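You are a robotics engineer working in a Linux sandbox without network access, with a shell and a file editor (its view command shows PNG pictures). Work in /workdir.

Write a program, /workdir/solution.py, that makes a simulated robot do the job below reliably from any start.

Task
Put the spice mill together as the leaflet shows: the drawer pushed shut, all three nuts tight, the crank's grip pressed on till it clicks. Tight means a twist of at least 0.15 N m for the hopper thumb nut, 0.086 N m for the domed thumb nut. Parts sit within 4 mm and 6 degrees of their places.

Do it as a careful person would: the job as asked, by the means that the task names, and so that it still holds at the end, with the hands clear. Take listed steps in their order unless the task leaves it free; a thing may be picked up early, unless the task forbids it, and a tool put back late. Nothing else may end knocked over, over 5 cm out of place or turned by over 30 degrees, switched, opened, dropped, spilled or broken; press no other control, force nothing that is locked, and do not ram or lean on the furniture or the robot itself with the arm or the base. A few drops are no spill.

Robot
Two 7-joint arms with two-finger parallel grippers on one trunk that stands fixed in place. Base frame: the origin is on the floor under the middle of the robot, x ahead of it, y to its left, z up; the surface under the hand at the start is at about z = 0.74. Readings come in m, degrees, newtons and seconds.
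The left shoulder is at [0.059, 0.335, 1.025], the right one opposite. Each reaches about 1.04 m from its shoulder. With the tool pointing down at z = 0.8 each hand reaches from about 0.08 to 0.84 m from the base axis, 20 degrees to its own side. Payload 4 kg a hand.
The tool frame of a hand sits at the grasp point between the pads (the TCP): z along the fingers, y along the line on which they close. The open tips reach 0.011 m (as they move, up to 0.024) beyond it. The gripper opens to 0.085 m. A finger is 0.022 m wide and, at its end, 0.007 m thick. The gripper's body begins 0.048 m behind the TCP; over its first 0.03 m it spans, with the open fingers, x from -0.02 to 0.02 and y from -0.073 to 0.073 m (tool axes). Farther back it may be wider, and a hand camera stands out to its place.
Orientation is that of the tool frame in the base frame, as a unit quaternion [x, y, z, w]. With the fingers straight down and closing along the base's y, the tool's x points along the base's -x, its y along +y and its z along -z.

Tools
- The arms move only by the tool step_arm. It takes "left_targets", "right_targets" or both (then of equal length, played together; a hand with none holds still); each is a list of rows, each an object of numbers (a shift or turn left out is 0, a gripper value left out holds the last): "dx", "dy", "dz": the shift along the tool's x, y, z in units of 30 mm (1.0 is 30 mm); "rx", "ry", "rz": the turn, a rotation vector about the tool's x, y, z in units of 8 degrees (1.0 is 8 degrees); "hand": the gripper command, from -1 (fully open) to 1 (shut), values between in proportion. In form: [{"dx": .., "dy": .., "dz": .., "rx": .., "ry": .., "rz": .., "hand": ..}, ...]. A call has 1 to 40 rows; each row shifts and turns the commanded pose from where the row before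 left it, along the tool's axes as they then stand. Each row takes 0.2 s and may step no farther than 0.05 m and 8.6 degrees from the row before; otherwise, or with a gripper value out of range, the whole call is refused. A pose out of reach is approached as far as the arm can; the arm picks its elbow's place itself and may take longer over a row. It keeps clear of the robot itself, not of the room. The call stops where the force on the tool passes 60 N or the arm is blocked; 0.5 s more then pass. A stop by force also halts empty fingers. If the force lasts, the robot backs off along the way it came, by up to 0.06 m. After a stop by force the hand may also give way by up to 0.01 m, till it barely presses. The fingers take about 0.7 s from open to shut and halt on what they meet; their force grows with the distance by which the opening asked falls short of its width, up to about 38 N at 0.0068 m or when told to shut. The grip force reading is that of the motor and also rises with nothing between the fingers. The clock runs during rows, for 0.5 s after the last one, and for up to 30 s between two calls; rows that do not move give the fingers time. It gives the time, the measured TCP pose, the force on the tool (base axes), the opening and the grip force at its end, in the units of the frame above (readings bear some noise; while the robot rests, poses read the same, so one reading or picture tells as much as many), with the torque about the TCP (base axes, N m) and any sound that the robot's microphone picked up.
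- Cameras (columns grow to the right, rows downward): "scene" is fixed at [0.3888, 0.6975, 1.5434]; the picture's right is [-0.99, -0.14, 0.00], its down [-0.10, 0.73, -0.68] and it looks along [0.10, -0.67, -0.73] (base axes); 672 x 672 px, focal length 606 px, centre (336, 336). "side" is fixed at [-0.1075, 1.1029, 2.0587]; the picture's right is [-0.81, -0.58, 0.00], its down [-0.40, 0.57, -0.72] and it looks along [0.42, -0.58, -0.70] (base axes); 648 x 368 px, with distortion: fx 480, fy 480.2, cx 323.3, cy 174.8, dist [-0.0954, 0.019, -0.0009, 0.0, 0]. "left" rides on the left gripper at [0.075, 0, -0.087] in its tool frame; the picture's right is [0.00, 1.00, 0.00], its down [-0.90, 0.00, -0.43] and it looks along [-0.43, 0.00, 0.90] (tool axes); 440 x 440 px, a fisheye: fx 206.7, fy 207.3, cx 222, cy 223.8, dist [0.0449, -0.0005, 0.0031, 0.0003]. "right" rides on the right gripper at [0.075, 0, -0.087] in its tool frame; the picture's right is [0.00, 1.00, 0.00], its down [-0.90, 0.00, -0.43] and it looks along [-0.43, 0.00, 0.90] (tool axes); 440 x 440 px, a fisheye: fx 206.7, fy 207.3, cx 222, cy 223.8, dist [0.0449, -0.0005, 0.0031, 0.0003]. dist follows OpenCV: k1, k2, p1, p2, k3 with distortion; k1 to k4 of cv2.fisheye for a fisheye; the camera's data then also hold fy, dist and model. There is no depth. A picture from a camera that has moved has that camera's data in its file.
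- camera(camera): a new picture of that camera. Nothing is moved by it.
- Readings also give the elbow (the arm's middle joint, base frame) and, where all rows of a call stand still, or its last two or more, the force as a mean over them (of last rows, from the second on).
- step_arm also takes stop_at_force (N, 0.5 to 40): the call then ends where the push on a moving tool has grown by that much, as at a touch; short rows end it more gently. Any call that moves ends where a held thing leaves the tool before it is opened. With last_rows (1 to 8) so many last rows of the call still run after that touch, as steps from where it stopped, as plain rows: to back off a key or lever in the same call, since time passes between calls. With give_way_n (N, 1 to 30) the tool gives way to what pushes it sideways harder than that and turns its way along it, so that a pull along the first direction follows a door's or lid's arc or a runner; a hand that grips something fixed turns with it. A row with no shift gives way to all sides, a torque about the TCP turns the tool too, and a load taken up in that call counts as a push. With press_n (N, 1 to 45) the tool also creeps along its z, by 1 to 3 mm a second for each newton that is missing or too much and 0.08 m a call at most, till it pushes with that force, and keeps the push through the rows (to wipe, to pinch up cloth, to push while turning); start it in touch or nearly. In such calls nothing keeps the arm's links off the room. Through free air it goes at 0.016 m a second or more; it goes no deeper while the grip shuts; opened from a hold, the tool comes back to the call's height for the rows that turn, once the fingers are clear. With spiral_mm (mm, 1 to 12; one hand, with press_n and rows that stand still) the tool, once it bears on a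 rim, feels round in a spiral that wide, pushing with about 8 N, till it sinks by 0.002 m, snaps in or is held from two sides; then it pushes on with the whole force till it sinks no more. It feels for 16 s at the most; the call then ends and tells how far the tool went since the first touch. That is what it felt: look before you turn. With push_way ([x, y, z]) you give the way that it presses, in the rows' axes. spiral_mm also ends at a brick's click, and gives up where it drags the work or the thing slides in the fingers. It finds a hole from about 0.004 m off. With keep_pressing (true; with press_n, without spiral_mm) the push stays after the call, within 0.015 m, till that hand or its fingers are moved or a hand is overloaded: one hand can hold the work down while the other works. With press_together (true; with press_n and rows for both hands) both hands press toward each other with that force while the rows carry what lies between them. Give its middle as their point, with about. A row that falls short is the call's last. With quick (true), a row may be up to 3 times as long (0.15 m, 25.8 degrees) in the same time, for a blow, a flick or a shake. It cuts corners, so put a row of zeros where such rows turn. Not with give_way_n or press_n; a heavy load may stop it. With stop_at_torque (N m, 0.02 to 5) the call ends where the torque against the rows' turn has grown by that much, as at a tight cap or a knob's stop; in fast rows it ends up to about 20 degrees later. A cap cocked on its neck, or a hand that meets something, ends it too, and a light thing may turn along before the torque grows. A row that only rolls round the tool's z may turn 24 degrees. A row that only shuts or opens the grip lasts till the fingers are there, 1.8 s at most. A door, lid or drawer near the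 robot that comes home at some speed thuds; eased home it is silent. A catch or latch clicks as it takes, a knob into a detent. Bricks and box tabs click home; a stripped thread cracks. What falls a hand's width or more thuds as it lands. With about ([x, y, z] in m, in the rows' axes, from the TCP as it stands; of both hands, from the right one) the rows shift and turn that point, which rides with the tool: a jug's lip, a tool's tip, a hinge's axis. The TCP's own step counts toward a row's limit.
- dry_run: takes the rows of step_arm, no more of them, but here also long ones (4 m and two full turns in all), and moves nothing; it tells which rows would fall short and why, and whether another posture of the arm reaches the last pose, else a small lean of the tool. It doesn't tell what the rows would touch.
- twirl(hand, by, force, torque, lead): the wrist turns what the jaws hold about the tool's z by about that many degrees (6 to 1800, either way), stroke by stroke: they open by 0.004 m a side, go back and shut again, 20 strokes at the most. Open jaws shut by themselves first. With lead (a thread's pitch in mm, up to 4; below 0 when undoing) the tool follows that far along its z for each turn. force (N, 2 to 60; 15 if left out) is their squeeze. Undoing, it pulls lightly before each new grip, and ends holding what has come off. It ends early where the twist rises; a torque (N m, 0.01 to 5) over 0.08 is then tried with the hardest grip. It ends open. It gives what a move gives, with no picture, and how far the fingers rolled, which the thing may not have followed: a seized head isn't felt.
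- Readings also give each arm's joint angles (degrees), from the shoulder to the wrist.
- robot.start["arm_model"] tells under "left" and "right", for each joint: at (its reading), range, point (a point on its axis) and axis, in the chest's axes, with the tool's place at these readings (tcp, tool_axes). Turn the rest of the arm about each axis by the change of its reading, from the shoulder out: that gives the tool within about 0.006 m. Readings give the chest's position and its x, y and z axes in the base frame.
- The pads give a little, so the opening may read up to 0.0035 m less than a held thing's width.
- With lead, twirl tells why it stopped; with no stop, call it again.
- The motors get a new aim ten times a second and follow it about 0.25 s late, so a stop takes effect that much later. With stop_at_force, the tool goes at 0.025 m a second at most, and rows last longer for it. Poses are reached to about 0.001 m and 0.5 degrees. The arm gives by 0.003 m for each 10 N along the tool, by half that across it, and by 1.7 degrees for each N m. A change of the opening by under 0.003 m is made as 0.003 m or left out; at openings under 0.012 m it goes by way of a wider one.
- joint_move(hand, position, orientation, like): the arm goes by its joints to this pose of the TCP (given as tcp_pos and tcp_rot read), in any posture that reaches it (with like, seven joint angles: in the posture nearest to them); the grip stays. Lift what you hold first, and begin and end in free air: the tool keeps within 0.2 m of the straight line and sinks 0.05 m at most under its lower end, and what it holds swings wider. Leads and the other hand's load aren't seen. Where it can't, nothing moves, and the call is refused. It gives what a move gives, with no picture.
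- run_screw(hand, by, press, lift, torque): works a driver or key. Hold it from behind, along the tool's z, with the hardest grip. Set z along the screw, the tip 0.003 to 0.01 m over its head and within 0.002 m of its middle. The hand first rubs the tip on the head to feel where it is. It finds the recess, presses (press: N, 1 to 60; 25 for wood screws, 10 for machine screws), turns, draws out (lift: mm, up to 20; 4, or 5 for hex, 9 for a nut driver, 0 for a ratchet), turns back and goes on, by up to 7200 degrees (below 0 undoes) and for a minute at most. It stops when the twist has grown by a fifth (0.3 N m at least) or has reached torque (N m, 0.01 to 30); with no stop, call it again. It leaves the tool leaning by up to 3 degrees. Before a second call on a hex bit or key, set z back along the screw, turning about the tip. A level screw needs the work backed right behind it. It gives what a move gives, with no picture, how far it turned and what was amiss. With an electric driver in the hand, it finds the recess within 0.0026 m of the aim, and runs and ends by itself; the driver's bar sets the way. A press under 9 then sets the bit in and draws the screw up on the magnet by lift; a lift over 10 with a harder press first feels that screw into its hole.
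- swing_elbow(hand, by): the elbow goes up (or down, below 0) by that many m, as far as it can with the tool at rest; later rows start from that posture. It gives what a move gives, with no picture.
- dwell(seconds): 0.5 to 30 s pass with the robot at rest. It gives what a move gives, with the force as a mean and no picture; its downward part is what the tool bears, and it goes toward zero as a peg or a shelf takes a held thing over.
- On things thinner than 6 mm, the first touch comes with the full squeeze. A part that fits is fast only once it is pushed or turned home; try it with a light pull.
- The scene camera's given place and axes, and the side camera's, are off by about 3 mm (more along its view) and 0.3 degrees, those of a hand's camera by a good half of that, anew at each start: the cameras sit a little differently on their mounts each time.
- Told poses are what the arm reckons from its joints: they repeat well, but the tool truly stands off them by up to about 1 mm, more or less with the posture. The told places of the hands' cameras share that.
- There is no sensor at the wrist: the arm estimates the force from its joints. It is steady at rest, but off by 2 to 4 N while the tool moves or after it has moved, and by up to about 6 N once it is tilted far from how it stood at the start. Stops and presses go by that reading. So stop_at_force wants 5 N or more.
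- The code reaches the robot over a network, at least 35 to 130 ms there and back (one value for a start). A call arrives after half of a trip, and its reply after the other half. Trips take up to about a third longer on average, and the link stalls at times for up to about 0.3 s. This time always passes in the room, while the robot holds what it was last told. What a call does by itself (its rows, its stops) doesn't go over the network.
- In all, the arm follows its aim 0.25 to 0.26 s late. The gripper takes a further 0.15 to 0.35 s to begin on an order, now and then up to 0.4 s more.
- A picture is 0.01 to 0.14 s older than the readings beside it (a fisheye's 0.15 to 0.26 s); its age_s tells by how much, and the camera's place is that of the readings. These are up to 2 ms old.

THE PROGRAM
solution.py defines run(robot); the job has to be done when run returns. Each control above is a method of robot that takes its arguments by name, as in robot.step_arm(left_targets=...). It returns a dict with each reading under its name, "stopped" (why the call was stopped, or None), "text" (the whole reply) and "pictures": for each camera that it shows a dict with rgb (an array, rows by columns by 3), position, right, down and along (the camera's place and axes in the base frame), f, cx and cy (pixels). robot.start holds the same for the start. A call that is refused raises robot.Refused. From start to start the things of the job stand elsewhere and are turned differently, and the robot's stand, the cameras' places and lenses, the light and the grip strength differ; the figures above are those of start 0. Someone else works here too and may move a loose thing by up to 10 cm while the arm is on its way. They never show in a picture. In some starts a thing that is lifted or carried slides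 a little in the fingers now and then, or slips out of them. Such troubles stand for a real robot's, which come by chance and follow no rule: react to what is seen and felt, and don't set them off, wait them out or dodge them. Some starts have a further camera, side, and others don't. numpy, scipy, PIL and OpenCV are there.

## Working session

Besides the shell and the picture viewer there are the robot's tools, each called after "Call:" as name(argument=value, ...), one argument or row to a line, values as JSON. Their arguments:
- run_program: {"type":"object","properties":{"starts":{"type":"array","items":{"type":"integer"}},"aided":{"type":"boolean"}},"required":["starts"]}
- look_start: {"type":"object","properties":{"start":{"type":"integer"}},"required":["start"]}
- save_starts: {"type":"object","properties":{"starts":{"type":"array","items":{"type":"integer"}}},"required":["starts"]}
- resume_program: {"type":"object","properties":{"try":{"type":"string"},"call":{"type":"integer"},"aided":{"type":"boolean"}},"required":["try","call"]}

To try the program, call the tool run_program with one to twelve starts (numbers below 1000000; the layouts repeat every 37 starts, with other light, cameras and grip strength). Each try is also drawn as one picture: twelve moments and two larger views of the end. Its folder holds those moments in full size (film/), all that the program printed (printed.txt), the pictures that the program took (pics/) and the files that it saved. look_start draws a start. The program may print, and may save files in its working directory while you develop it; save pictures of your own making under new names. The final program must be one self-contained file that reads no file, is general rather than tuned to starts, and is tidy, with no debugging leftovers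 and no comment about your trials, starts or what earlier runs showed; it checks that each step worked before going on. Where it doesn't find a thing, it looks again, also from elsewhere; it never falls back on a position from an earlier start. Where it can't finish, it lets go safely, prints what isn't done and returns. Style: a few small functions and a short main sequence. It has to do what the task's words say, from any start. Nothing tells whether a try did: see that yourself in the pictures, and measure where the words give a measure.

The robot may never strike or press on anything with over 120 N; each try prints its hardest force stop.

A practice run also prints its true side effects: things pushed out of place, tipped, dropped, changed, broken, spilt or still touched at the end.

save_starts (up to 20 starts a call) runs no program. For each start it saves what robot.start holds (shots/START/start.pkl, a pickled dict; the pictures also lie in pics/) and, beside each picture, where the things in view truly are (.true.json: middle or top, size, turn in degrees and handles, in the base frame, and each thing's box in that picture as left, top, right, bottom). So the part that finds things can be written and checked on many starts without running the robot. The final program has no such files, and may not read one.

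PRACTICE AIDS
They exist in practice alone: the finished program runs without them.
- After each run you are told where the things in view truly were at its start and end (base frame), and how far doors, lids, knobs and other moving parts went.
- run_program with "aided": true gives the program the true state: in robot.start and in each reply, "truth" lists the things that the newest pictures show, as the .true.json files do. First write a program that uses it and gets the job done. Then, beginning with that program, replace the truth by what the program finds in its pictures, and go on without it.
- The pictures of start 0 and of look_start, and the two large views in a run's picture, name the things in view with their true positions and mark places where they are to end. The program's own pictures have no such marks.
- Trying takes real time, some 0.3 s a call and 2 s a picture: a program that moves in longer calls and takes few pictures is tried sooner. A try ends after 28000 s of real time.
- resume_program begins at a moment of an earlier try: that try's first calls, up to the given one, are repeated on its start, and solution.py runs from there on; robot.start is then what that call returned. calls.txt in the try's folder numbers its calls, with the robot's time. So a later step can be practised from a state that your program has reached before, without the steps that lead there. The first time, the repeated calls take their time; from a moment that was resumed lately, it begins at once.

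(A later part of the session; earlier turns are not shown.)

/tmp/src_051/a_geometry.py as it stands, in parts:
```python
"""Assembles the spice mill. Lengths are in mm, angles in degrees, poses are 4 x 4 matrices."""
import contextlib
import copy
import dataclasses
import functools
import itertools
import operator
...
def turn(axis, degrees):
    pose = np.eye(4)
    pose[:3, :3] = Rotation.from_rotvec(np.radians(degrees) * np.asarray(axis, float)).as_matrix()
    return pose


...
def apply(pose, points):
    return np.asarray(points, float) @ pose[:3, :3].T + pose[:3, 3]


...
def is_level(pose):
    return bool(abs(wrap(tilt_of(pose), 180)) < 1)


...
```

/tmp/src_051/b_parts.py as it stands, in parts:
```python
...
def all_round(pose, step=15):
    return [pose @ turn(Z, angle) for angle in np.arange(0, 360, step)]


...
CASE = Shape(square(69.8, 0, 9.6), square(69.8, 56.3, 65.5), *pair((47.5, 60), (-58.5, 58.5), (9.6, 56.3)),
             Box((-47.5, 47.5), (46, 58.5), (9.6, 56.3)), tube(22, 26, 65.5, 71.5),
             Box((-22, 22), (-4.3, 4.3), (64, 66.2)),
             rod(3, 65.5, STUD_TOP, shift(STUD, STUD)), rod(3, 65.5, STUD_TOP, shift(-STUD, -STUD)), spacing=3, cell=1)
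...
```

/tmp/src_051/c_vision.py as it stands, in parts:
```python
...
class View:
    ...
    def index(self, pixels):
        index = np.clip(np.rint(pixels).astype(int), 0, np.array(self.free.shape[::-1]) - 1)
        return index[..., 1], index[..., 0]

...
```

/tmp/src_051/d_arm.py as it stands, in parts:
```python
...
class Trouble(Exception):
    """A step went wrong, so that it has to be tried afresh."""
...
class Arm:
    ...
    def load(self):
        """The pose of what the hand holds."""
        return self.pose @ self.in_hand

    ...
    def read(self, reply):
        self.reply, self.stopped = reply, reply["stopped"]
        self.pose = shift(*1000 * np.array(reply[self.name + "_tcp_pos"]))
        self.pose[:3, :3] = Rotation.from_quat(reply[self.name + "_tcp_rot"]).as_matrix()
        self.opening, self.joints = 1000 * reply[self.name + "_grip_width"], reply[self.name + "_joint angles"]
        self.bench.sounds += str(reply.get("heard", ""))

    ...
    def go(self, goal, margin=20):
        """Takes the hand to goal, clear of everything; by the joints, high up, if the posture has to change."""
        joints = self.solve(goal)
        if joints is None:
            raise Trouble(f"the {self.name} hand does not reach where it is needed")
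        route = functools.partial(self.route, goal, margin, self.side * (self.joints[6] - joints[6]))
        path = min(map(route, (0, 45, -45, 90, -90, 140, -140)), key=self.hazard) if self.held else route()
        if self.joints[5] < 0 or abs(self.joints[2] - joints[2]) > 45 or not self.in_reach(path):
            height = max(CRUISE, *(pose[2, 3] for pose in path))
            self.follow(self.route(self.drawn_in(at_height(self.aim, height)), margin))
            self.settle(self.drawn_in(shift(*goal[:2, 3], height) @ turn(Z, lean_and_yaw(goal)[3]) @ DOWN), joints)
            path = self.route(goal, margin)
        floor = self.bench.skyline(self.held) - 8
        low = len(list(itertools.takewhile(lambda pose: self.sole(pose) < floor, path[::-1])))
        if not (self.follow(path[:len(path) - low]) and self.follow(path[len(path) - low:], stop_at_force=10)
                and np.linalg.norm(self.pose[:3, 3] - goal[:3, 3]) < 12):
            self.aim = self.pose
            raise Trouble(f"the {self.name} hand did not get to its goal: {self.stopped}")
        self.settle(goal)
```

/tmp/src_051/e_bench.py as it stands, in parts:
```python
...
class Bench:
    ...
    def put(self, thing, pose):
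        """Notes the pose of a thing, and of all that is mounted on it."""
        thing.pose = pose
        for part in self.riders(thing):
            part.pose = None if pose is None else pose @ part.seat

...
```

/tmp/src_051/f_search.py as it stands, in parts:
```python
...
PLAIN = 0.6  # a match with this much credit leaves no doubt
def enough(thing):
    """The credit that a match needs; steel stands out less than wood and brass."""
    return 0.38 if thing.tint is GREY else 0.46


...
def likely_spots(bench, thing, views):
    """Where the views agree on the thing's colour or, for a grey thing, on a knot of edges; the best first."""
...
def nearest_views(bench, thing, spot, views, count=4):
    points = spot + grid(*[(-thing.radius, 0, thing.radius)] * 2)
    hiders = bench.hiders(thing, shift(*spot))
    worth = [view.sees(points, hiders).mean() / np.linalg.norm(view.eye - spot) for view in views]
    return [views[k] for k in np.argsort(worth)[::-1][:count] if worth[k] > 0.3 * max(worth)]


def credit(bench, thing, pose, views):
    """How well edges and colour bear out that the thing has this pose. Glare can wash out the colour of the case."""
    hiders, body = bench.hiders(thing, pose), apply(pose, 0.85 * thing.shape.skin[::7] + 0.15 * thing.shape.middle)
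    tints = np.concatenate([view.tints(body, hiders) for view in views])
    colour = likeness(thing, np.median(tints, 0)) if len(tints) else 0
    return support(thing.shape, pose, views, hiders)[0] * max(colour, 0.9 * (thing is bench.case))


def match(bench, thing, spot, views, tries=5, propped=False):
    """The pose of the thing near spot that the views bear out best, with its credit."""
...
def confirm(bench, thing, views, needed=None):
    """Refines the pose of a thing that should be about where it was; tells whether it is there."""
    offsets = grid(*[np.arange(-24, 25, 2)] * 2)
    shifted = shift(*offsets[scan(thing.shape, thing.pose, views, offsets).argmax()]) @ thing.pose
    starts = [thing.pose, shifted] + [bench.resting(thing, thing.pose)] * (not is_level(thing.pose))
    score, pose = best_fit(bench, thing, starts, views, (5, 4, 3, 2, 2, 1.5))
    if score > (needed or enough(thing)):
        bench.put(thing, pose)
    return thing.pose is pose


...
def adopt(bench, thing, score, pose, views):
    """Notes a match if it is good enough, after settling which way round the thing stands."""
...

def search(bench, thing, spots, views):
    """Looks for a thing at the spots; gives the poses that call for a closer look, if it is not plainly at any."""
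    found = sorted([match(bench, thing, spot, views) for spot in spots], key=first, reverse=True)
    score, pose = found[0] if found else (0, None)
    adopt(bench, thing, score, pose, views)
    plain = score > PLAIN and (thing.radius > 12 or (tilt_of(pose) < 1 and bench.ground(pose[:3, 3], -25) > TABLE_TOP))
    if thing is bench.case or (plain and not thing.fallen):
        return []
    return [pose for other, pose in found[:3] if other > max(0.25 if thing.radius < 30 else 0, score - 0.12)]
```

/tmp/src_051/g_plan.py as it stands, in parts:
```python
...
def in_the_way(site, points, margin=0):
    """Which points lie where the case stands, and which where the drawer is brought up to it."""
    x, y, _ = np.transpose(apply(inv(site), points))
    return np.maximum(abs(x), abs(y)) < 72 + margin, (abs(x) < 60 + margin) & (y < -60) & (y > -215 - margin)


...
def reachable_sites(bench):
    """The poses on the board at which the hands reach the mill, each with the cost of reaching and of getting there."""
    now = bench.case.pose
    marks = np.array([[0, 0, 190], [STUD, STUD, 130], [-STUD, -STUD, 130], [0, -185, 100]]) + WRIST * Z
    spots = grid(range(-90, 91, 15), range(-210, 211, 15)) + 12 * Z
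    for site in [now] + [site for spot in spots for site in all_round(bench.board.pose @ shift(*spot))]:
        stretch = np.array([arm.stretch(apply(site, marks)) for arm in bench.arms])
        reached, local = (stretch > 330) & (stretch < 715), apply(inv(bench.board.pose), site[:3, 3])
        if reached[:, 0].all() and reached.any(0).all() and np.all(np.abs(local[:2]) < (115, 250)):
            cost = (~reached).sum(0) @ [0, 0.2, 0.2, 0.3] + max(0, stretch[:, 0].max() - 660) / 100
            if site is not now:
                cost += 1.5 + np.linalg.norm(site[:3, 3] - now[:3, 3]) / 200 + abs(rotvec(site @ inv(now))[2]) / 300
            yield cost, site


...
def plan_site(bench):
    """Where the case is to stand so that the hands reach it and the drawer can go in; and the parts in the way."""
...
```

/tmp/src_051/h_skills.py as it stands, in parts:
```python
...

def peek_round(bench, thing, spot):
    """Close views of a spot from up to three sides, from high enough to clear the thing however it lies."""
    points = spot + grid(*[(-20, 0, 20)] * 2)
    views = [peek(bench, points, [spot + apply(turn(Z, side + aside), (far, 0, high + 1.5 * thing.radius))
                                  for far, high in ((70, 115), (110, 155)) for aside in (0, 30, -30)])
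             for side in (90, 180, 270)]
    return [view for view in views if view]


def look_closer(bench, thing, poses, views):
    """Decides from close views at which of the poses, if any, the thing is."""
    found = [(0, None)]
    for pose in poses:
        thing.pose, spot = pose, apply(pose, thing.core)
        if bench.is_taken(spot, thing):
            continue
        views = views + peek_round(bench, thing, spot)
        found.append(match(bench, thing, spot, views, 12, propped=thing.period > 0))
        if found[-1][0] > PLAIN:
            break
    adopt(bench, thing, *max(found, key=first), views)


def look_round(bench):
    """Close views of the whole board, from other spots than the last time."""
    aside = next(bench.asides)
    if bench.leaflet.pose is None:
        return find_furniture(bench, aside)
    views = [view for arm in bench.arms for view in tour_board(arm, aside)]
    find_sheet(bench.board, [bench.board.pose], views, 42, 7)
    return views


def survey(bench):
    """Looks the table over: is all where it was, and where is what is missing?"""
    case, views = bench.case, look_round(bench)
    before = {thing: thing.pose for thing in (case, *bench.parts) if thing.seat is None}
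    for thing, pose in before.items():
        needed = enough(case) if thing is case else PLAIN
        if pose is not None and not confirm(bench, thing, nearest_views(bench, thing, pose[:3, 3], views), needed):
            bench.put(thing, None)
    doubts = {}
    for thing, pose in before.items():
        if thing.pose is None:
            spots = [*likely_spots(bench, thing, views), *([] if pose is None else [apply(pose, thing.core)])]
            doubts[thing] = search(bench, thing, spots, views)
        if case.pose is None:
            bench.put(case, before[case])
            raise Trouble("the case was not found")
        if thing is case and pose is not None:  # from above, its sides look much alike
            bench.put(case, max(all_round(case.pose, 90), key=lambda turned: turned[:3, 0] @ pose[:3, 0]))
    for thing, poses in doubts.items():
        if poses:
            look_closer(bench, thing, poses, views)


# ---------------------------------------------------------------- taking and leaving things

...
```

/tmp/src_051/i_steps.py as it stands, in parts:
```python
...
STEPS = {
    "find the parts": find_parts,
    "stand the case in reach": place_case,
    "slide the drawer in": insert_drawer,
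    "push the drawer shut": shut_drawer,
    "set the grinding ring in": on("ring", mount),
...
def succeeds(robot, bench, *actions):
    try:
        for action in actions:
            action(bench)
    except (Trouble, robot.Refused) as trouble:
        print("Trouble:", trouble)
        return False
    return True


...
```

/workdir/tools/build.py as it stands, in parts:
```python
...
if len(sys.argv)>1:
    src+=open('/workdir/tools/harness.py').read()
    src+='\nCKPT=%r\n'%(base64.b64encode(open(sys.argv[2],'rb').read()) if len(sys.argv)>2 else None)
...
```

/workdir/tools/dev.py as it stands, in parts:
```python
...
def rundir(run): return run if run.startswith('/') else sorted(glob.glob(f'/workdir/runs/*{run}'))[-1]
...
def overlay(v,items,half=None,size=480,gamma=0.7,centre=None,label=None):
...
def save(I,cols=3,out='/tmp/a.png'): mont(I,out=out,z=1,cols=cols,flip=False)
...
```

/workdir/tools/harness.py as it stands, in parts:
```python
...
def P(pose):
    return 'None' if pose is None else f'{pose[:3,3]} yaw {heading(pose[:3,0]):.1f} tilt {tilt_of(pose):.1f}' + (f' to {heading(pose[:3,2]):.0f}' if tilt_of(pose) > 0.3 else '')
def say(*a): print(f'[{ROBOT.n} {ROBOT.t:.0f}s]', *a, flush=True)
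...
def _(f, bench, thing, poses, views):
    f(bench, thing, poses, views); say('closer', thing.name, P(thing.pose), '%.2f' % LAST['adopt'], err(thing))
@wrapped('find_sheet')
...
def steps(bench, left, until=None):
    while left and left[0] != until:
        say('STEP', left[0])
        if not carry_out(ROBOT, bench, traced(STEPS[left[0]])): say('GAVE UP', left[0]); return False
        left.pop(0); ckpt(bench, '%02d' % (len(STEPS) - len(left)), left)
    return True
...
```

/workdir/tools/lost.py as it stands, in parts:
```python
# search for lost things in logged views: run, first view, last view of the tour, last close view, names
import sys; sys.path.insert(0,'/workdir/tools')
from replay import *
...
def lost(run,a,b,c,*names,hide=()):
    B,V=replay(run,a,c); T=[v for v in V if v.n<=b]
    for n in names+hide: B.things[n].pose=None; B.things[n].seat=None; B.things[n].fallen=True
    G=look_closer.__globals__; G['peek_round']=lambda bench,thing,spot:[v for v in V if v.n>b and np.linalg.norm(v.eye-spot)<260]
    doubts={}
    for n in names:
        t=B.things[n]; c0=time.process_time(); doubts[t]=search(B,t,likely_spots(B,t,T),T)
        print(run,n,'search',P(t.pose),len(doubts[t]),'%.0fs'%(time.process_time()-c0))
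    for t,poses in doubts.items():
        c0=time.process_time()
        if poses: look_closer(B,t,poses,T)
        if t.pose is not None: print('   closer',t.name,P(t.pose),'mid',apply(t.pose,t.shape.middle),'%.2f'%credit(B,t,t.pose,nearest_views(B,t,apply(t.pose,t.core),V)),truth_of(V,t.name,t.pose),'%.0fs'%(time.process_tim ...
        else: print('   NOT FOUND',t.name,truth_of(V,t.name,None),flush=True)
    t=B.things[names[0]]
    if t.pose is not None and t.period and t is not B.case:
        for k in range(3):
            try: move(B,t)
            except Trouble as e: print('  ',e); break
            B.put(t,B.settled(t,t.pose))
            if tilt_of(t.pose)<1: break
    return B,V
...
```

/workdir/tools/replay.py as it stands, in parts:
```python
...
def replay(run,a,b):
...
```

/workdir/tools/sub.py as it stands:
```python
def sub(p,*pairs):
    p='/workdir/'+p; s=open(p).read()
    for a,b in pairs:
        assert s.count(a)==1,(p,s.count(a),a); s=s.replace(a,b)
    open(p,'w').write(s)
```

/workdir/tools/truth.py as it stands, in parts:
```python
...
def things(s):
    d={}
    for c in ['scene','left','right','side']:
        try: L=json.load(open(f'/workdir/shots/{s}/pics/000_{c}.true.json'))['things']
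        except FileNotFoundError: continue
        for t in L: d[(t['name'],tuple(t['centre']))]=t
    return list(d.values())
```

```bash
cd /workdir; export OMP_NUM_THREADS=1; PYTHONPATH=tools python3 - <<'E'
from sub import sub
sub('src/f_search.py',
('''    if thing is bench.case or (plain and not thing.fallen):
''','''    if (plain or thing is bench.case) and not thing.fallen:
'''),
('''def search(bench, thing, spots, views):
    """Looks for a thing at the spots; gives the poses that call for a closer look, if it is not plainly at any."""
''','''def search(bench, thing, before, views):
    """Looks for a thing, also where it was before; gives the poses that call for a closer look, if none is plain."""
    spots = [*likely_spots(bench, thing, views), *([] if before is None else [apply(before, thing.core)])]
'''))
s=open('src/h_skills.py').read()
a=s.index('def survey(bench):'); b=s.index('# ---------------------------------------------------------------- taking and leaving')
s=s[:a]+'''def find_case(bench, before, views):
    """Finds the case anew. From above its sides look much alike, so it counts as turned the least."""
    case = bench.case
    look_closer(bench, case, search(bench, case, before, views), views)
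    if case.pose is None:
        bench.put(case, before)
        raise Trouble("the case was not found")
    if before is not None:
        bench.put(case, max(all_round(case.pose, 90), key=lambda turned: turned[:3, 0] @ before[:3, 0]))


def survey(bench):
    """Looks the table over: is all where it was, and where is what is missing?"""
    case, views = bench.case, look_round(bench)
    before = {thing: thing.pose for thing in (case, *bench.parts) if thing.seat is None}
    for thing, pose in before.items():
        needed = enough(case) if thing is case else PLAIN
        if pose is not None and not confirm(bench, thing, nearest_views(bench, thing, pose[:3, 3], views), needed):
            bench.put(thing, None)
    if case.pose is None:
        find_case(bench, before[case], views)
    doubts = {thing: search(bench, thing, pose, views) for thing, pose in before.items() if thing.pose is None}
    for thing, poses in doubts.items():
        look_closer(bench, thing, poses, views)
    for thing, pose in before.items():
        if thing.pose is None and pose is not None and props_case(bench, pose):
            thing.pose = pose


def props_case(bench, pose):
    """Whether a part at this pose would be hidden under the case and make it lean as it does."""
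    return not is_level(bench.case.pose) and in_the_way(bench.case.pose, pose[:3, 3], 5)[0]


'''+s[b:]
open('src/h_skills.py','w').write(s)
sub('src/h_skills.py',
('''        thing.pose, spot = pose, apply(pose, thing.core)
''','''        bench.put(thing, pose)
        spot = apply(pose, thing.core)
'''),
('''    adopt(bench, thing, *max(found, key=first), views)
''','''    if poses:
        adopt(bench, thing, *max(found, key=first), views)
'''))
sub('src/g_plan.py',
('''    for site in [now] + [site for''','''    for site in [now] * is_level(now) + [site for'''))
sub('src/d_arm.py',('goal[:3, 3]) < 12):','goal[:3, 3]) < 20):'))
sub('tools/harness.py',
('''    f(bench, thing, poses, views); say('closer',''','''    f(bench, thing, poses, views); poses and say('closer','''))
sub('tools/lost.py',('search(B,t,likely_spots(B,t,T),T)','search(B,t,None,T)'))
E
grep -n "search(" src/*.py tools/*.py | cut -c1-150
cat > /tmp/t.py <<'E'
import sys; sys.path.insert(0,'/workdir/tools')
from lost import *
B,V=replay('051_start232',124,163)
old=pickle.load(open(rundir('051_start232')+'/v0121.pkl','rb'))['poses']
G=look_closer.__globals__
G['peek_round']=lambda bench,thing,spot:[]
G['look_round']=lambda bench:V
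for k,p in old.items(): B.things[k].pose=p
B.case.pose=None; B.case.fallen=True
t=time.time(); survey(B); print(time.time()-t)
for k,x in B.things.items(): print(k,P(x.pose) if x.pose is not None else None)
print(apply(B.case.pose,B.case.shape.middle), credit(B,B.case,B.case.pose,nearest_views(B,B.case,B.case.pose[:3,3],V)))
for f in (0,180):
    B.put(B.case,B.case.pose@turn(Z,f))
    t=time.time(); s,bl=plan_site(B); print(P(s),[b.name for b in bl],time.time()-t)
save([overlay(v,[(CASE,B.case.pose)]) for v in nearest_views(B,B.case,B.case.pose[:3,3],V)[:3]])
E
python3 /tmp/t.py
```

```text
src/d_arm.py:138:        if self.opening < max(1.5, self.hold.width - 8) or re.search("left the|slipped out", self.stopped or ""):
src/f_search.py:174:def search(bench, thing, before, views):
src/h_skills.py:112:    look_closer(bench, case, search(bench, case, before, views), views)
src/h_skills.py:130:    doubts = {thing: search(bench, thing, pose, views) for thing, pose in before.items() if thing.pose is None}
tools/detect.py:24:        spots=likely_spots(B,t,V); M.clear(); doubts=search(B,t,spots,V)
tools/events.py:17:                if s: out.append(f"slip {k.split()[-1]} z{re.search(r'p=.\s*\S+\s+\S+\s+(\d+)',calls[s[0]]).group(1)} went {np.hypo
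tools/lost.py:17:        t=B.things[n]; c0=time.process_time(); doubts[t]=search(B,t,None,T)
tools/pecks.py:4:    st=[(int(c.split()[0]),float(re.search(r'p=\[\s*\S+\s+\S+\s+([\d.]+)',c).group(1))) for c in calls if "'stop_at_force': 5" in c]
tools/twirls.py:6:            n=int(c.split()[0]); r=re.search(r"rolled', ([-\d.]+)",c)
46.59262824058533
board [618.8  83.4 740. ] yaw 4.9 tilt 0.0
leaflet [835.32 -46.91 739.99] yaw 0.0 tilt 36.0 to 0
case [610.71 292.48 762.48] yaw -10.7 tilt 8.8 to 168
drawer [640.47  -7.6  752.  ] yaw -120.2 tilt 0.0
hopper [695.85  82.17 752.  ] yaw 134.1 tilt 0.0
grip [ 469.64 -321.37  749.13] yaw 31.3 tilt 78.0 to 32
domed nut [504.78   6.4  752.  ] yaw -0.3 tilt 0.0
crank [549.41 -47.89 760.  ] yaw -84.9 tilt 0.0
ring [641.72 -98.19 752.  ] yaw -0.0 tilt 0.0
spindle [496.2  307.75 752.  ] yaw 0.0 tilt 0.0
first nut [ 556.4  -132.61  769.  ] yaw -180.0 tilt 180.0 to -166
second nut [ 514.32 -104.1   752.  ] yaw -0.0 tilt 0.0
[604.8  294.11 804.41] 0.755792678028186
[523.96 135.41 752.  ] yaw -70.1 tilt 0.0 [] 3.4661707878112793
[522.67 150.36 752.  ] yaw -85.1 tilt 0.0 [] 2.3354339599609375
```

```bash
cd /workdir; export OMP_NUM_THREADS=1; PYTHONPATH=tools python3 - <<'E'
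from sub import sub
sub('src/h_skills.py',
('''    for thing, pose in before.items():
        if thing.pose is None and pose is not None and props_case(bench, pose):
            thing.pose = pose


def props_case(bench, pose):
    """Whether a part at this pose would be hidden under the case and make it lean as it does."""
    return not is_level(bench.case.pose) and in_the_way(bench.case.pose, pose[:3, 3], 5)[0]
''',''),
('''    doubts = {thing: search(''','''    for thing, pose in before.items():
        if thing.pose is None and pose is not None and props_case(case, pose):
            thing.pose = pose
    doubts = {thing: search('''),
('''def survey(bench):
''','''def props_case(case, pose):
    """Whether a part at this pose would be hidden under the case and make it lean."""
    return not is_level(case.pose) and in_the_way(case.pose, pose[:3, 3], 5)[0]


def survey(bench):
'''))
E
sed -n 105,145p src/h_skills.py; cat tools/build.py; cat exp/tip.py
```

```text
    find_sheet(bench.board, [bench.board.pose], views, 42, 7)
    return views


def find_case(bench, before, views):
    """Finds the case anew. From above its sides look much alike, so it counts as turned the least."""
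    case = bench.case
    look_closer(bench, case, search(bench, case, before, views), views)
    if case.pose is None:
        bench.put(case, before)
        raise Trouble("the case was not found")
    if before is not None:
        bench.put(case, max(all_round(case.pose, 90), key=lambda turned: turned[:3, 0] @ before[:3, 0]))


def props_case(case, pose):
    """Whether a part at this pose would be hidden under the case and make it lean."""
    return not is_level(case.pose) and in_the_way(case.pose, pose[:3, 3], 5)[0]


def survey(bench):
    """Looks the table over: is all where it was, and where is what is missing?"""
    case, views = bench.case, look_round(bench)
    before = {thing: thing.pose for thing in (case, *bench.parts) if thing.seat is None}
    for thing, pose in before.items():
        needed = enough(case) if thing is case else PLAIN
        if pose is not None and not confirm(bench, thing, nearest_views(bench, thing, pose[:3, 3], views), needed):
            bench.put(thing, None)
    if case.pose is None:
        find_case(bench, before[case], views)
    for thing, pose in before.items():
        if thing.pose is None and pose is not None and props_case(case, pose):
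            thing.pose = pose
    doubts = {thing: search(bench, thing, pose, views) for thing, pose in before.items() if thing.pose is None}
    for thing, poses in doubts.items():
        look_closer(bench, thing, poses, views)


# ---------------------------------------------------------------- taking and leaving things

DITHER = [(0.42 * np.sqrt(k) * np.cos(2.4 * k), 0.42 * np.sqrt(k) * np.sin(2.4 * k)) for k in range(30)]
"""usage: build.py [tail.py] [ckpt.pkl]  -> writes solution.py"""
import sys,glob,base64
src=''.join(open(f).read() for f in sorted(glob.glob('/workdir/src/?_*.py')))
if len(sys.argv)>1:
    src+=open('/workdir/tools/harness.py').read()
    src+='\nCKPT=%r\n'%(base64.b64encode(open(sys.argv[2],'rb').read()) if len(sys.argv)>2 else None)
    src+=open(sys.argv[1]).read()
open('/workdir/solution.py','w').write(src); compile(src,'s','exec'); print(len(src.splitlines()),'lines')
# practice only: lays the crank and the hopper on their sides, to see whether they are stood up again
def lay(bench, thing, falls):
    spots = free_spots(bench, thing)[:48:4]
    ways = [((lying(*f) @ h.pose)[2, 2] + 0.3 / h.length, f, h) for f in falls for h in thing.holds]
    for z, fall, hold in sorted(ways, key=first)[:60]:
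        for _, arm, _, pose in itertools.islice(grasps(bench, thing, [hold]), 2):
            for spot in spots:
                for around in all_round(shift(*spot), 30):
                    goal = bench.resting(thing, around @ lying(*fall) @ shift(*-thing.core))
                    up = max(0, 4 - bench.headroom(goal @ hold.pose, hold.width + 14)) + 3; goal = shift(z=up) @ goal
                    if arm.spans(goal @ hold.pose) and effort(arm, thing, goal, hold) < np.inf and bench.room(thing, goal) > 22:
                        say('LAY', thing.name, fall, 'up %.0f lean %.0f' % (up, 180 - tilt_of(goal @ hold.pose)), goal[:3, 3])
                        pick(arm, thing, hold, pose); arm.go(goal @ inv(arm.in_hand), 12)
                        arm.release(); arm.set_fingers(min(85, hold.width + 30)); arm.withdraw(60)
                        thing.fallen = True; bench.put(thing, None); return
    say('NO LAY', thing.name)
def ready(bench, thing):
    if thing.pose is None: raise Trouble('missing')
    say('FOUND', thing.name, 'tilt %.0f' % tilt_of(thing.pose))
    for _ in range(5):
        if tilt_of(thing.pose) < 2.5: say('UPRIGHT', thing.name); return
        set_aside(bench, thing)
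    raise Trouble('loop')
def carry_out(robot, bench, step):
    return succeeds(robot, bench, step) or any(succeeds(robot, bench, let_go, survey, step) for _ in range(3))
def main(bench, left):
    k = int(abs(ROBOT.start['left_tcp_pos'][0] * 1e4 + ROBOT.start['right_tcp_pos'][1] * 1e4))
    steps(bench, left[:2]); bench.site = None
    for name, falls in (('crank', [[(80, 90), (80, -90)], [(108, 0), (108, 180)]][k % 2]), ('hopper', [(78, 90)])):
        t = bench.things[name]
        succeeds(ROBOT, bench, lambda b: lay(b, t, falls))
        if t.pose is None: say('RESULT', name, carry_out(ROBOT, bench, lambda b: ready(b, t)))
    any(succeeds(ROBOT, bench, let_go, stand_clear) for _ in range(3))
```

```bash
cd /workdir; sed -n 119,127p runs/051_start232/calls.txt | cut -c1-200; /tmp/C 051_start232 120 126 | cut -c1-220; cat > /tmp/mk.py <<'E'
import pickle
r='/workdir/runs/051_start232/'
d=pickle.load(open(r+'ck_01.pkl','rb')); old=pickle.load(open(r+'v0121.pkl','rb'))['poses']
import numpy as np
for k,p in old.items(): d['things'][k]['pose']=p
d['things']['case'].update(pose=None,fallen=True); d['n']=123
pickle.dump(d,open('/tmp/ck232.pkl','wb'))
E
python3 /tmp/mk.py; cat > exp/after.py <<'E'
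def main(bench, left):
    a = bench.arms[0]; a.aim = a.pose; bench.arms[1].aim = bench.arms[1].home
    succeeds(ROBOT, bench, let_go, survey)
    steps(bench, left, "push the drawer shut"); any(succeeds(ROBOT, bench, let_go, stand_clear) for _ in range(3)); say('LEFT', left)
E
./b after /tmp/ck232.pkl
```

```text
119 215.7 s camera
120 217.2 s step_arm
121 217.7 s camera
122 221.2 s dry_run
123 226.6 s step_arm
124 228.0 s step_arm
125 229.3 s step_arm
126 230.7 s step_arm
127 230.8 s dry_run
120 217.2 step_arm left: 4} p=[663.2 378.5 853.7] w=52.1 F=[0.4, 2.0, -4.4]   
122 dry 'every row is in reach'
123 226.6 step_arm left: 15, 'stop_at_force': 10} p=[610.1 286.2 869.8] w=38.3 F=[1.7, -0.1, -1.6]  stopped in row 6 (left hand): the held thing left the tool; the comman
124 228.0 step_arm left: 1} p=[610.3 286.2 870.3] w=48.1 F=[1.8, -0.1, -1.8]   
125 229.3 step_arm left: 4} p=[609.8 286.4 909.7] w=48.1 F=[1.1, 0.0, -1.4]   
126 230.7 step_arm left: 1} p=[609.9 286.4 909.7] w=85.3 F=[1.0, 0.0, -1.1]   
2177 lines
```

Call:
resume_program(
  try="051_start232",
  call=123,
)

```text
start 232: the program ran to its end; ended at 509 s after 165 calls; force stops 0; side effects: none; picture: runs/052_start232/film.png
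truly, at the start (base frame, m): mill case middle [0.662, 0.378, 0.794], turned 22.0 degrees; mill drawer middle [0.487, 0.163, 0.774], turned 164.0 degrees; grinding ring middle [0.643, -0.099, 0.76], turned 36.0 degrees; mill spindle middle [0.496, 0.308, 0.795], turned -55.0 degrees; hopper middle [0.696, 0.083, 0.779], turned 134.0 degrees; mill crank middle [0.555, -0.09, 0.77], turned -85.0 degrees; hopper thumb nut middle [0.659, 0.255, 0.76], turned 86.0 degrees; hopper thumb nut middle [0.516, -0.105, 0.76], turned -148.0 degrees; domed thumb nut middle [0.506, 0.006, 0.762], turned -105.0 degrees; crank grip middle [0.486, -0.313, 0.753], turned -148.0 degrees; grey work board middle [0.62, 0.083, 0.75], turned -85.0 degrees
truly, at the end (base frame, m): mill case middle [0.526, 0.136, 0.794], turned -70.0 degrees; mill drawer middle [0.47, 0.114, 0.782], turned -70.0 degrees; grinding ring middle [0.643, -0.099, 0.76], turned 36.0 degrees; mill spindle middle [0.496, 0.308, 0.795], turned -55.0 degrees; hopper middle [0.696, 0.083, 0.779], turned 134.0 degrees; mill crank middle [0.555, -0.09, 0.77], turned -85.0 degrees; hopper thumb nut middle [0.659, 0.255, 0.76], turned 85.0 degrees; hopper thumb nut middle [0.516, -0.105, 0.76], turned -148.0 degrees; domed thumb nut middle [0.506, 0.006, 0.762], turned -105.0 degrees; crank grip middle [0.486, -0.313, 0.753], turned -148.0 degrees
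```

```bash
cd /workdir; cut -c1-170 runs/052_start232/log.txt | head -50
```

```text
[163 270s] sheet board [620.3  83.  740. ] yaw 4.6 tilt 0.0 0.51
[163 270s] confirm drawer 0.71 moved [ 0.2  0.6 -0. ] 0.1  
[163 270s] confirm hopper 0.69 moved [-1.1  1.1  0. ] 0.0  
[163 270s] confirm grip 0.76 moved [ 0.4 -0.1 -0.2] 0.9  
[163 270s] confirm domed nut 0.77 moved [ 0.1 -0.4  0. ] 0.0  
[163 270s] confirm crank 0.78 moved [ 0.  -0.2  0. ] 0.1  
[163 270s] confirm ring 0.81 moved [ 0.  -0.1  0. ] 0.0  
[163 270s] confirm spindle 0.53 moved [0. 0. 0.] 0.0  FAILED
[163 270s] confirm first nut 0.04 moved [0. 0. 0.] 0.0  FAILED
[163 270s] confirm second nut 0.75 moved [ 0.1 -0.2  0. ] 0.0  
[163 270s] search case None 0.40  [array([602.9, 294.4, 752. ])]
[182 308s] closer case [610.6 292.3 762.4] yaw -10.9 tilt 8.9 to 168 0.73 
[182 308s] search spindle [496.9 306.5 752. ] yaw -0.0 tilt 0.0 0.58  [array([496.9, 306.5, 752. ]), array([496.9, 306.5, 752. ])]
[216 382s] closer spindle [496.  307.6 752. ] yaw -0.2 tilt 0.0 0.63 
[216 382s] STEP stand the case in reach
[221 392s] confirm case 0.71 moved [-0.3  1.2 -0.7] 0.5  
[221 392s] openness 0.87
[226 404s] confirm case 0.58 moved [-1.2 -1.1  0.3] 0.6  
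[226 404s] openness 0.16
[226 404s] plan_site [525.8 135.5 752. ] yaw -70.4 tilt 0.0 [] 4s
[226 404s] pick case left [609.1 292.4 761.9] yaw -11.4 tilt 8.1 to 169
[231 414s] confirm case 0.80 moved [1.9 2.3 0.4] 1.2  
[233 416s] confirm case 0.79 moved [ 0.2 -0.3  0. ] 0.3  
[237 422s] in hand case [-0.6  0.2 -0.1] [-0. -0. -0.] support 0.77 334 w 52.1 
[239 424s] in hand case [-0.4 -0.   0.1] [ 0.  -0.3 -0. ] support 0.77 332 w 52.1 
[243 435s] in hand case [-0.1  0.  -0. ] [-0.  -0.1  0. ] support 0.79 331 w 52.1 
[248 441s] confirm case 0.84 moved [ 0.9  0.1 -0. ] 0.1  
[248 441s] plan_site stay [] 3s
[248 441s] checkpoint 02
[248 441s] STEP slide the drawer in
[248 441s] plan_site stay [] 3s
[248 441s] pick drawer right [640.7  -8.  752. ] yaw -120.1 tilt 0.0
[258 463s] confirm drawer 0.57 moved [ 0.6  0.4 -0. ] 0.1  
[260 465s] confirm drawer 0.58 moved [ 0.1  0.1 -0. ] 0.1  
[264 470s] in hand drawer [ 0.  -0.1  0. ] [ 0.  0. -0.] support 0.70 343 w 4.9 
[266 472s] in hand drawer [0.1 0.  0.3] [ 0.   0.1 -0. ] support 0.67 343 w 4.9 
[271 482s] in hand drawer [ 0.1 -0.  -0. ] [ 0.  0. -0.] support 0.67 343 w 4.9 
[271 482s] confirm case 0.73 moved [ 0.4  0.3 -0. ] 0.4  
[273 484s] in hand drawer [-0. -0. -0.] [ 0. -0. -0.] support 0.68 343 w 4.9 
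[273 484s] confirm case 0.74 moved [0.7 0.3 0. ] 0.1  
[276 487s] in hand drawer [ 0.1  0.  -0.4] [ 0.   0.1 -0. ] support 0.56 342 w 4.9 
[276 487s] confirm case 0.70 moved [-0.1 -0.1  0. ] 0.3  
[278 490s] in hand drawer [ 0.  -0.  -0.2] [ 0. -0. -0.] support 0.38 342 w 4.9 
[278 490s] confirm case 0.72 moved [-0.8 -0.3  0. ] 0.1  
[280 494s] in hand drawer [0.  0.  0.6] [0.  0.1 0. ] support 0.30 342 w 4.9 
[280 494s] confirm case 0.63 moved [0.4 0.4 0. ] 0.0  
[282 498s] checkpoint 03
[288 509s] LEFT ['push the drawer shut', 'set the grinding ring in', 'set the spindle in', 'set the hopper on', 'tighten the first hopper nut', 'tighten the second hopper
[288 509s] END
```

```bash
cd /workdir; export OMP_NUM_THREADS=1; PYTHONPATH=tools python3 - <<'E'
from sub import sub
sub('src/f_search.py',
('''    """Refines the pose of a thing that should be about where it was; tells whether it is there."""
''','''    """Refines the pose of a thing that should be about where it was; tells whether it is there."""
    if not views:
        return False
'''))
E
cat > /tmp/sl.py <<'E'
import glob,re,pickle,numpy as np,os
for r in sorted(glob.glob('/workdir/runs/0[345]*_start*')):
    if not os.path.exists(r+'/log.txt') or not os.path.exists(r+'/calllog.txt'): continue
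    L=open(r+'/log.txt').read().split('\n'); C={c.split()[0]:c for c in open(r+'/calllog.txt') if c.strip()}
    gave=any('GAVE UP' in l for l in L)
    for l in L:
        m=re.match(r'\[(\d+) .*TROUBLE the (.*) slipped out.*?(\[.*)',l)
        if not m: continue
        n=int(m[1]); vs=[v for v in sorted(glob.glob(r+'/v[01]*.pkl')) if int(v[-8:-4])<=n]
        if not vs or str(n) not in C: continue
        d=pickle.load(open(vs[-1],'rb')); p=np.array(re.search(r'p=\[(.*?)\]',C[str(n)])[1].split(),float)
        if d['poses']['case'] is None: continue
        print(r[-12:],n,m[2],'lower' if 'lower' in m[3] else 'other','went %.0f'%np.linalg.norm(p[:2]-d['tool'][:2,3]),'to case %.0f'%np.linalg.norm(p[:2]-d['poses']['case'][:2,3]),'z %.0f'%p[2],'GAVE' if gave else '')
E
python3 /tmp/sl.py
```

```text
/030_start35 376 first nut other went 3 to case 78 z 906 
/030_start35 376 first nut other went 3 to case 78 z 906 
/030_start64 143 hopper lower went 55 to case 143 z 896 
/030_start72 329 first nut other went 3 to case 78 z 896 
/030_start72 329 first nut other went 3 to case 78 z 896 
038_start103 336 second nut other went 279 to case 209 z 792 
038_start105 167 case other went 32 to case 32 z 878 GAVE
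038_start105 258 drawer other went 569 to case 184 z 821 GAVE
038_start107 444 second nut lower went 140 to case 109 z 851 
/038_start82 219 ring lower went 78 to case 172 z 824 
/038_start82 439 spindle other went 1 to case 165 z 785 
/038_start82 745 domed nut lower went 11 to case 166 z 864 
/038_start82 833 domed nut other went 1 to case 186 z 797 
044_start113 449 domed nut lower went 245 to case 157 z 891 
044_start127 153 case other went 1 to case 1 z 917 
044_start127 256 case other went 2 to case 2 z 928 
044_start127 376 case other went 79 to case 79 z 929 
044_start127 482 case other went 88 to case 88 z 926 
047_start122 372 first nut lower went 53 to case 328 z 817 
047_start122 546 second nut lower went 99 to case 126 z 849 
047_start129 110 drawer other went 2 to case 243 z 901 GAVE
047_start129 169 drawer other went 45 to case 209 z 901 GAVE
047_start133 193 drawer other went 54 to case 198 z 882 GAVE
047_start136 209 ring other went 0 to case 262 z 796 
047_start138 221 spindle lower went 33 to case 100 z 882 
047_start138 329 first nut lower went 47 to case 213 z 819 
048_start133 2079 ring lower went 129 to case 272 z 841 GAVE
048_start143 106 case other went 17 to case 17 z 854 GAVE
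048_start147 455 spindle lower went 45 to case 132 z 880 GAVE
048_start148 365 domed nut other went 193 to case 198 z 870 GAVE
048_start148 656 ring other went 0 to case 141 z 797 GAVE
048_start148 793 ring lower went 31 to case 107 z 871 GAVE
048_start152 405 ring other went 97 to case 123 z 867 
048_start152 489 spindle lower went 43 to case 186 z 879 
048_start155 404 spindle other went 0 to case 205 z 786 GAVE
s/049_start0 116 domed nut other went 0 to case 176 z 856 GAVE
s/049_start0 202 domed nut other went 157 to case 160 z 872 GAVE
s/049_start0 281 first nut other went 67 to case 199 z 875 GAVE
s/049_start0 364 first nut other went 0 to case 225 z 806 GAVE
050_start174 224 case other went 155 to case 155 z 854 
050_start174 483 hopper lower went 73 to case 163 z 877 
050_start177 259 spindle lower went 39 to case 209 z 881 
050_start177 356 spindle lower went 102 to case 150 z 880 
051_start222 382 ring lower went 0 to case 132 z 869 
051_start222 491 ring lower went 1 to case 132 z 859 
051_start222 611 spindle lower went 135 to case 132 z 884 
051_start222 1118 grip lower went 66 to case 189 z 827 
051_start229 220 spindle other went 251 to case 175 z 843 
051_start229 613 grip lower went 69 to case 168 z 841 
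051_start231 245 domed nut other went 102 to case 175 z 819 
051_start231 328 drawer other went 312 to case 186 z 841 
051_start231 593 hopper lower went 45 to case 251 z 851 
051_start232 123 case other went 106 to case 106 z 870 GAVE
```

```bash
cd /workdir; export OMP_NUM_THREADS=1; PYTHONPATH=tools python3 - <<'E'
from sub import sub
sub('src/a_geometry.py',
('''"""Assembles the spice mill. Lengths are in mm, angles in degrees, poses are 4 x 4 matrices."""
''','''"""Assembles the spice mill.

The parts are found by fitting models of their edges to the pictures of the hand cameras, and are set in by sight and
feel. STEPS, at the end, lists the job. Lengths are in mm, angles in degrees, poses are 4 x 4 matrices.
"""
'''))
sub('src/h_skills.py',
('''DITHER = [''','''# Small offsets, spiralling outward, at which a load is tried on its seat.
DITHER = ['''))
sub('src/i_steps.py',
('''    except (Trouble, robot.Refused) as trouble:''','''    except (Trouble, robot.Refused, ValueError) as trouble:'''))
E
cat > /tmp/t.py <<'E'
import sys; sys.path.insert(0,'/workdir/tools')
from lost import *
B,V=replay('051_start232',124,163)
old=pickle.load(open(rundir('051_start232')+'/v0121.pkl','rb'))['poses']
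G=look_closer.__globals__
G['peek_round']=lambda bench,thing,spot:[]
G['look_round']=lambda bench:V
for k,p in old.items(): B.things[k].pose=p
B.case.pose=None; B.case.fallen=True
for _ in range(2):
    survey(B); print([(k,x.pose[:3,3].round().tolist()) if x.pose is not None else (k,None) for k,x in B.things.items() if k in('case','first nut','spindle')])
E
python3 /tmp/t.py; python3 tools/build.py; python3 /tmp/names.py | grep -v "unused local"; awk 'length>120' solution.py | wc -l; grep -nE "open\(|pickle|import os|truth|print\(" solution.py; rm -rf /tmp/src_053; cp -r src /tmp/src_053; cp solution.py /tmp/solution_053.py
```

```text
[('case', [611.0, 292.0, 762.0]), ('spindle', [496.0, 308.0, 752.0]), ('first nut', [659.0, 254.0, 752.0])]
[('case', [611.0, 292.0, 762.0]), ('spindle', [496.0, 308.0, 752.0]), ('first nut', [659.0, 254.0, 752.0])]
2024 lines
unused run
attrs? set()
0
2008:        print("Trouble:", trouble)
2024:    print("Not done: " + "; ".join(left) if left else "The spice mill is put together.")
```

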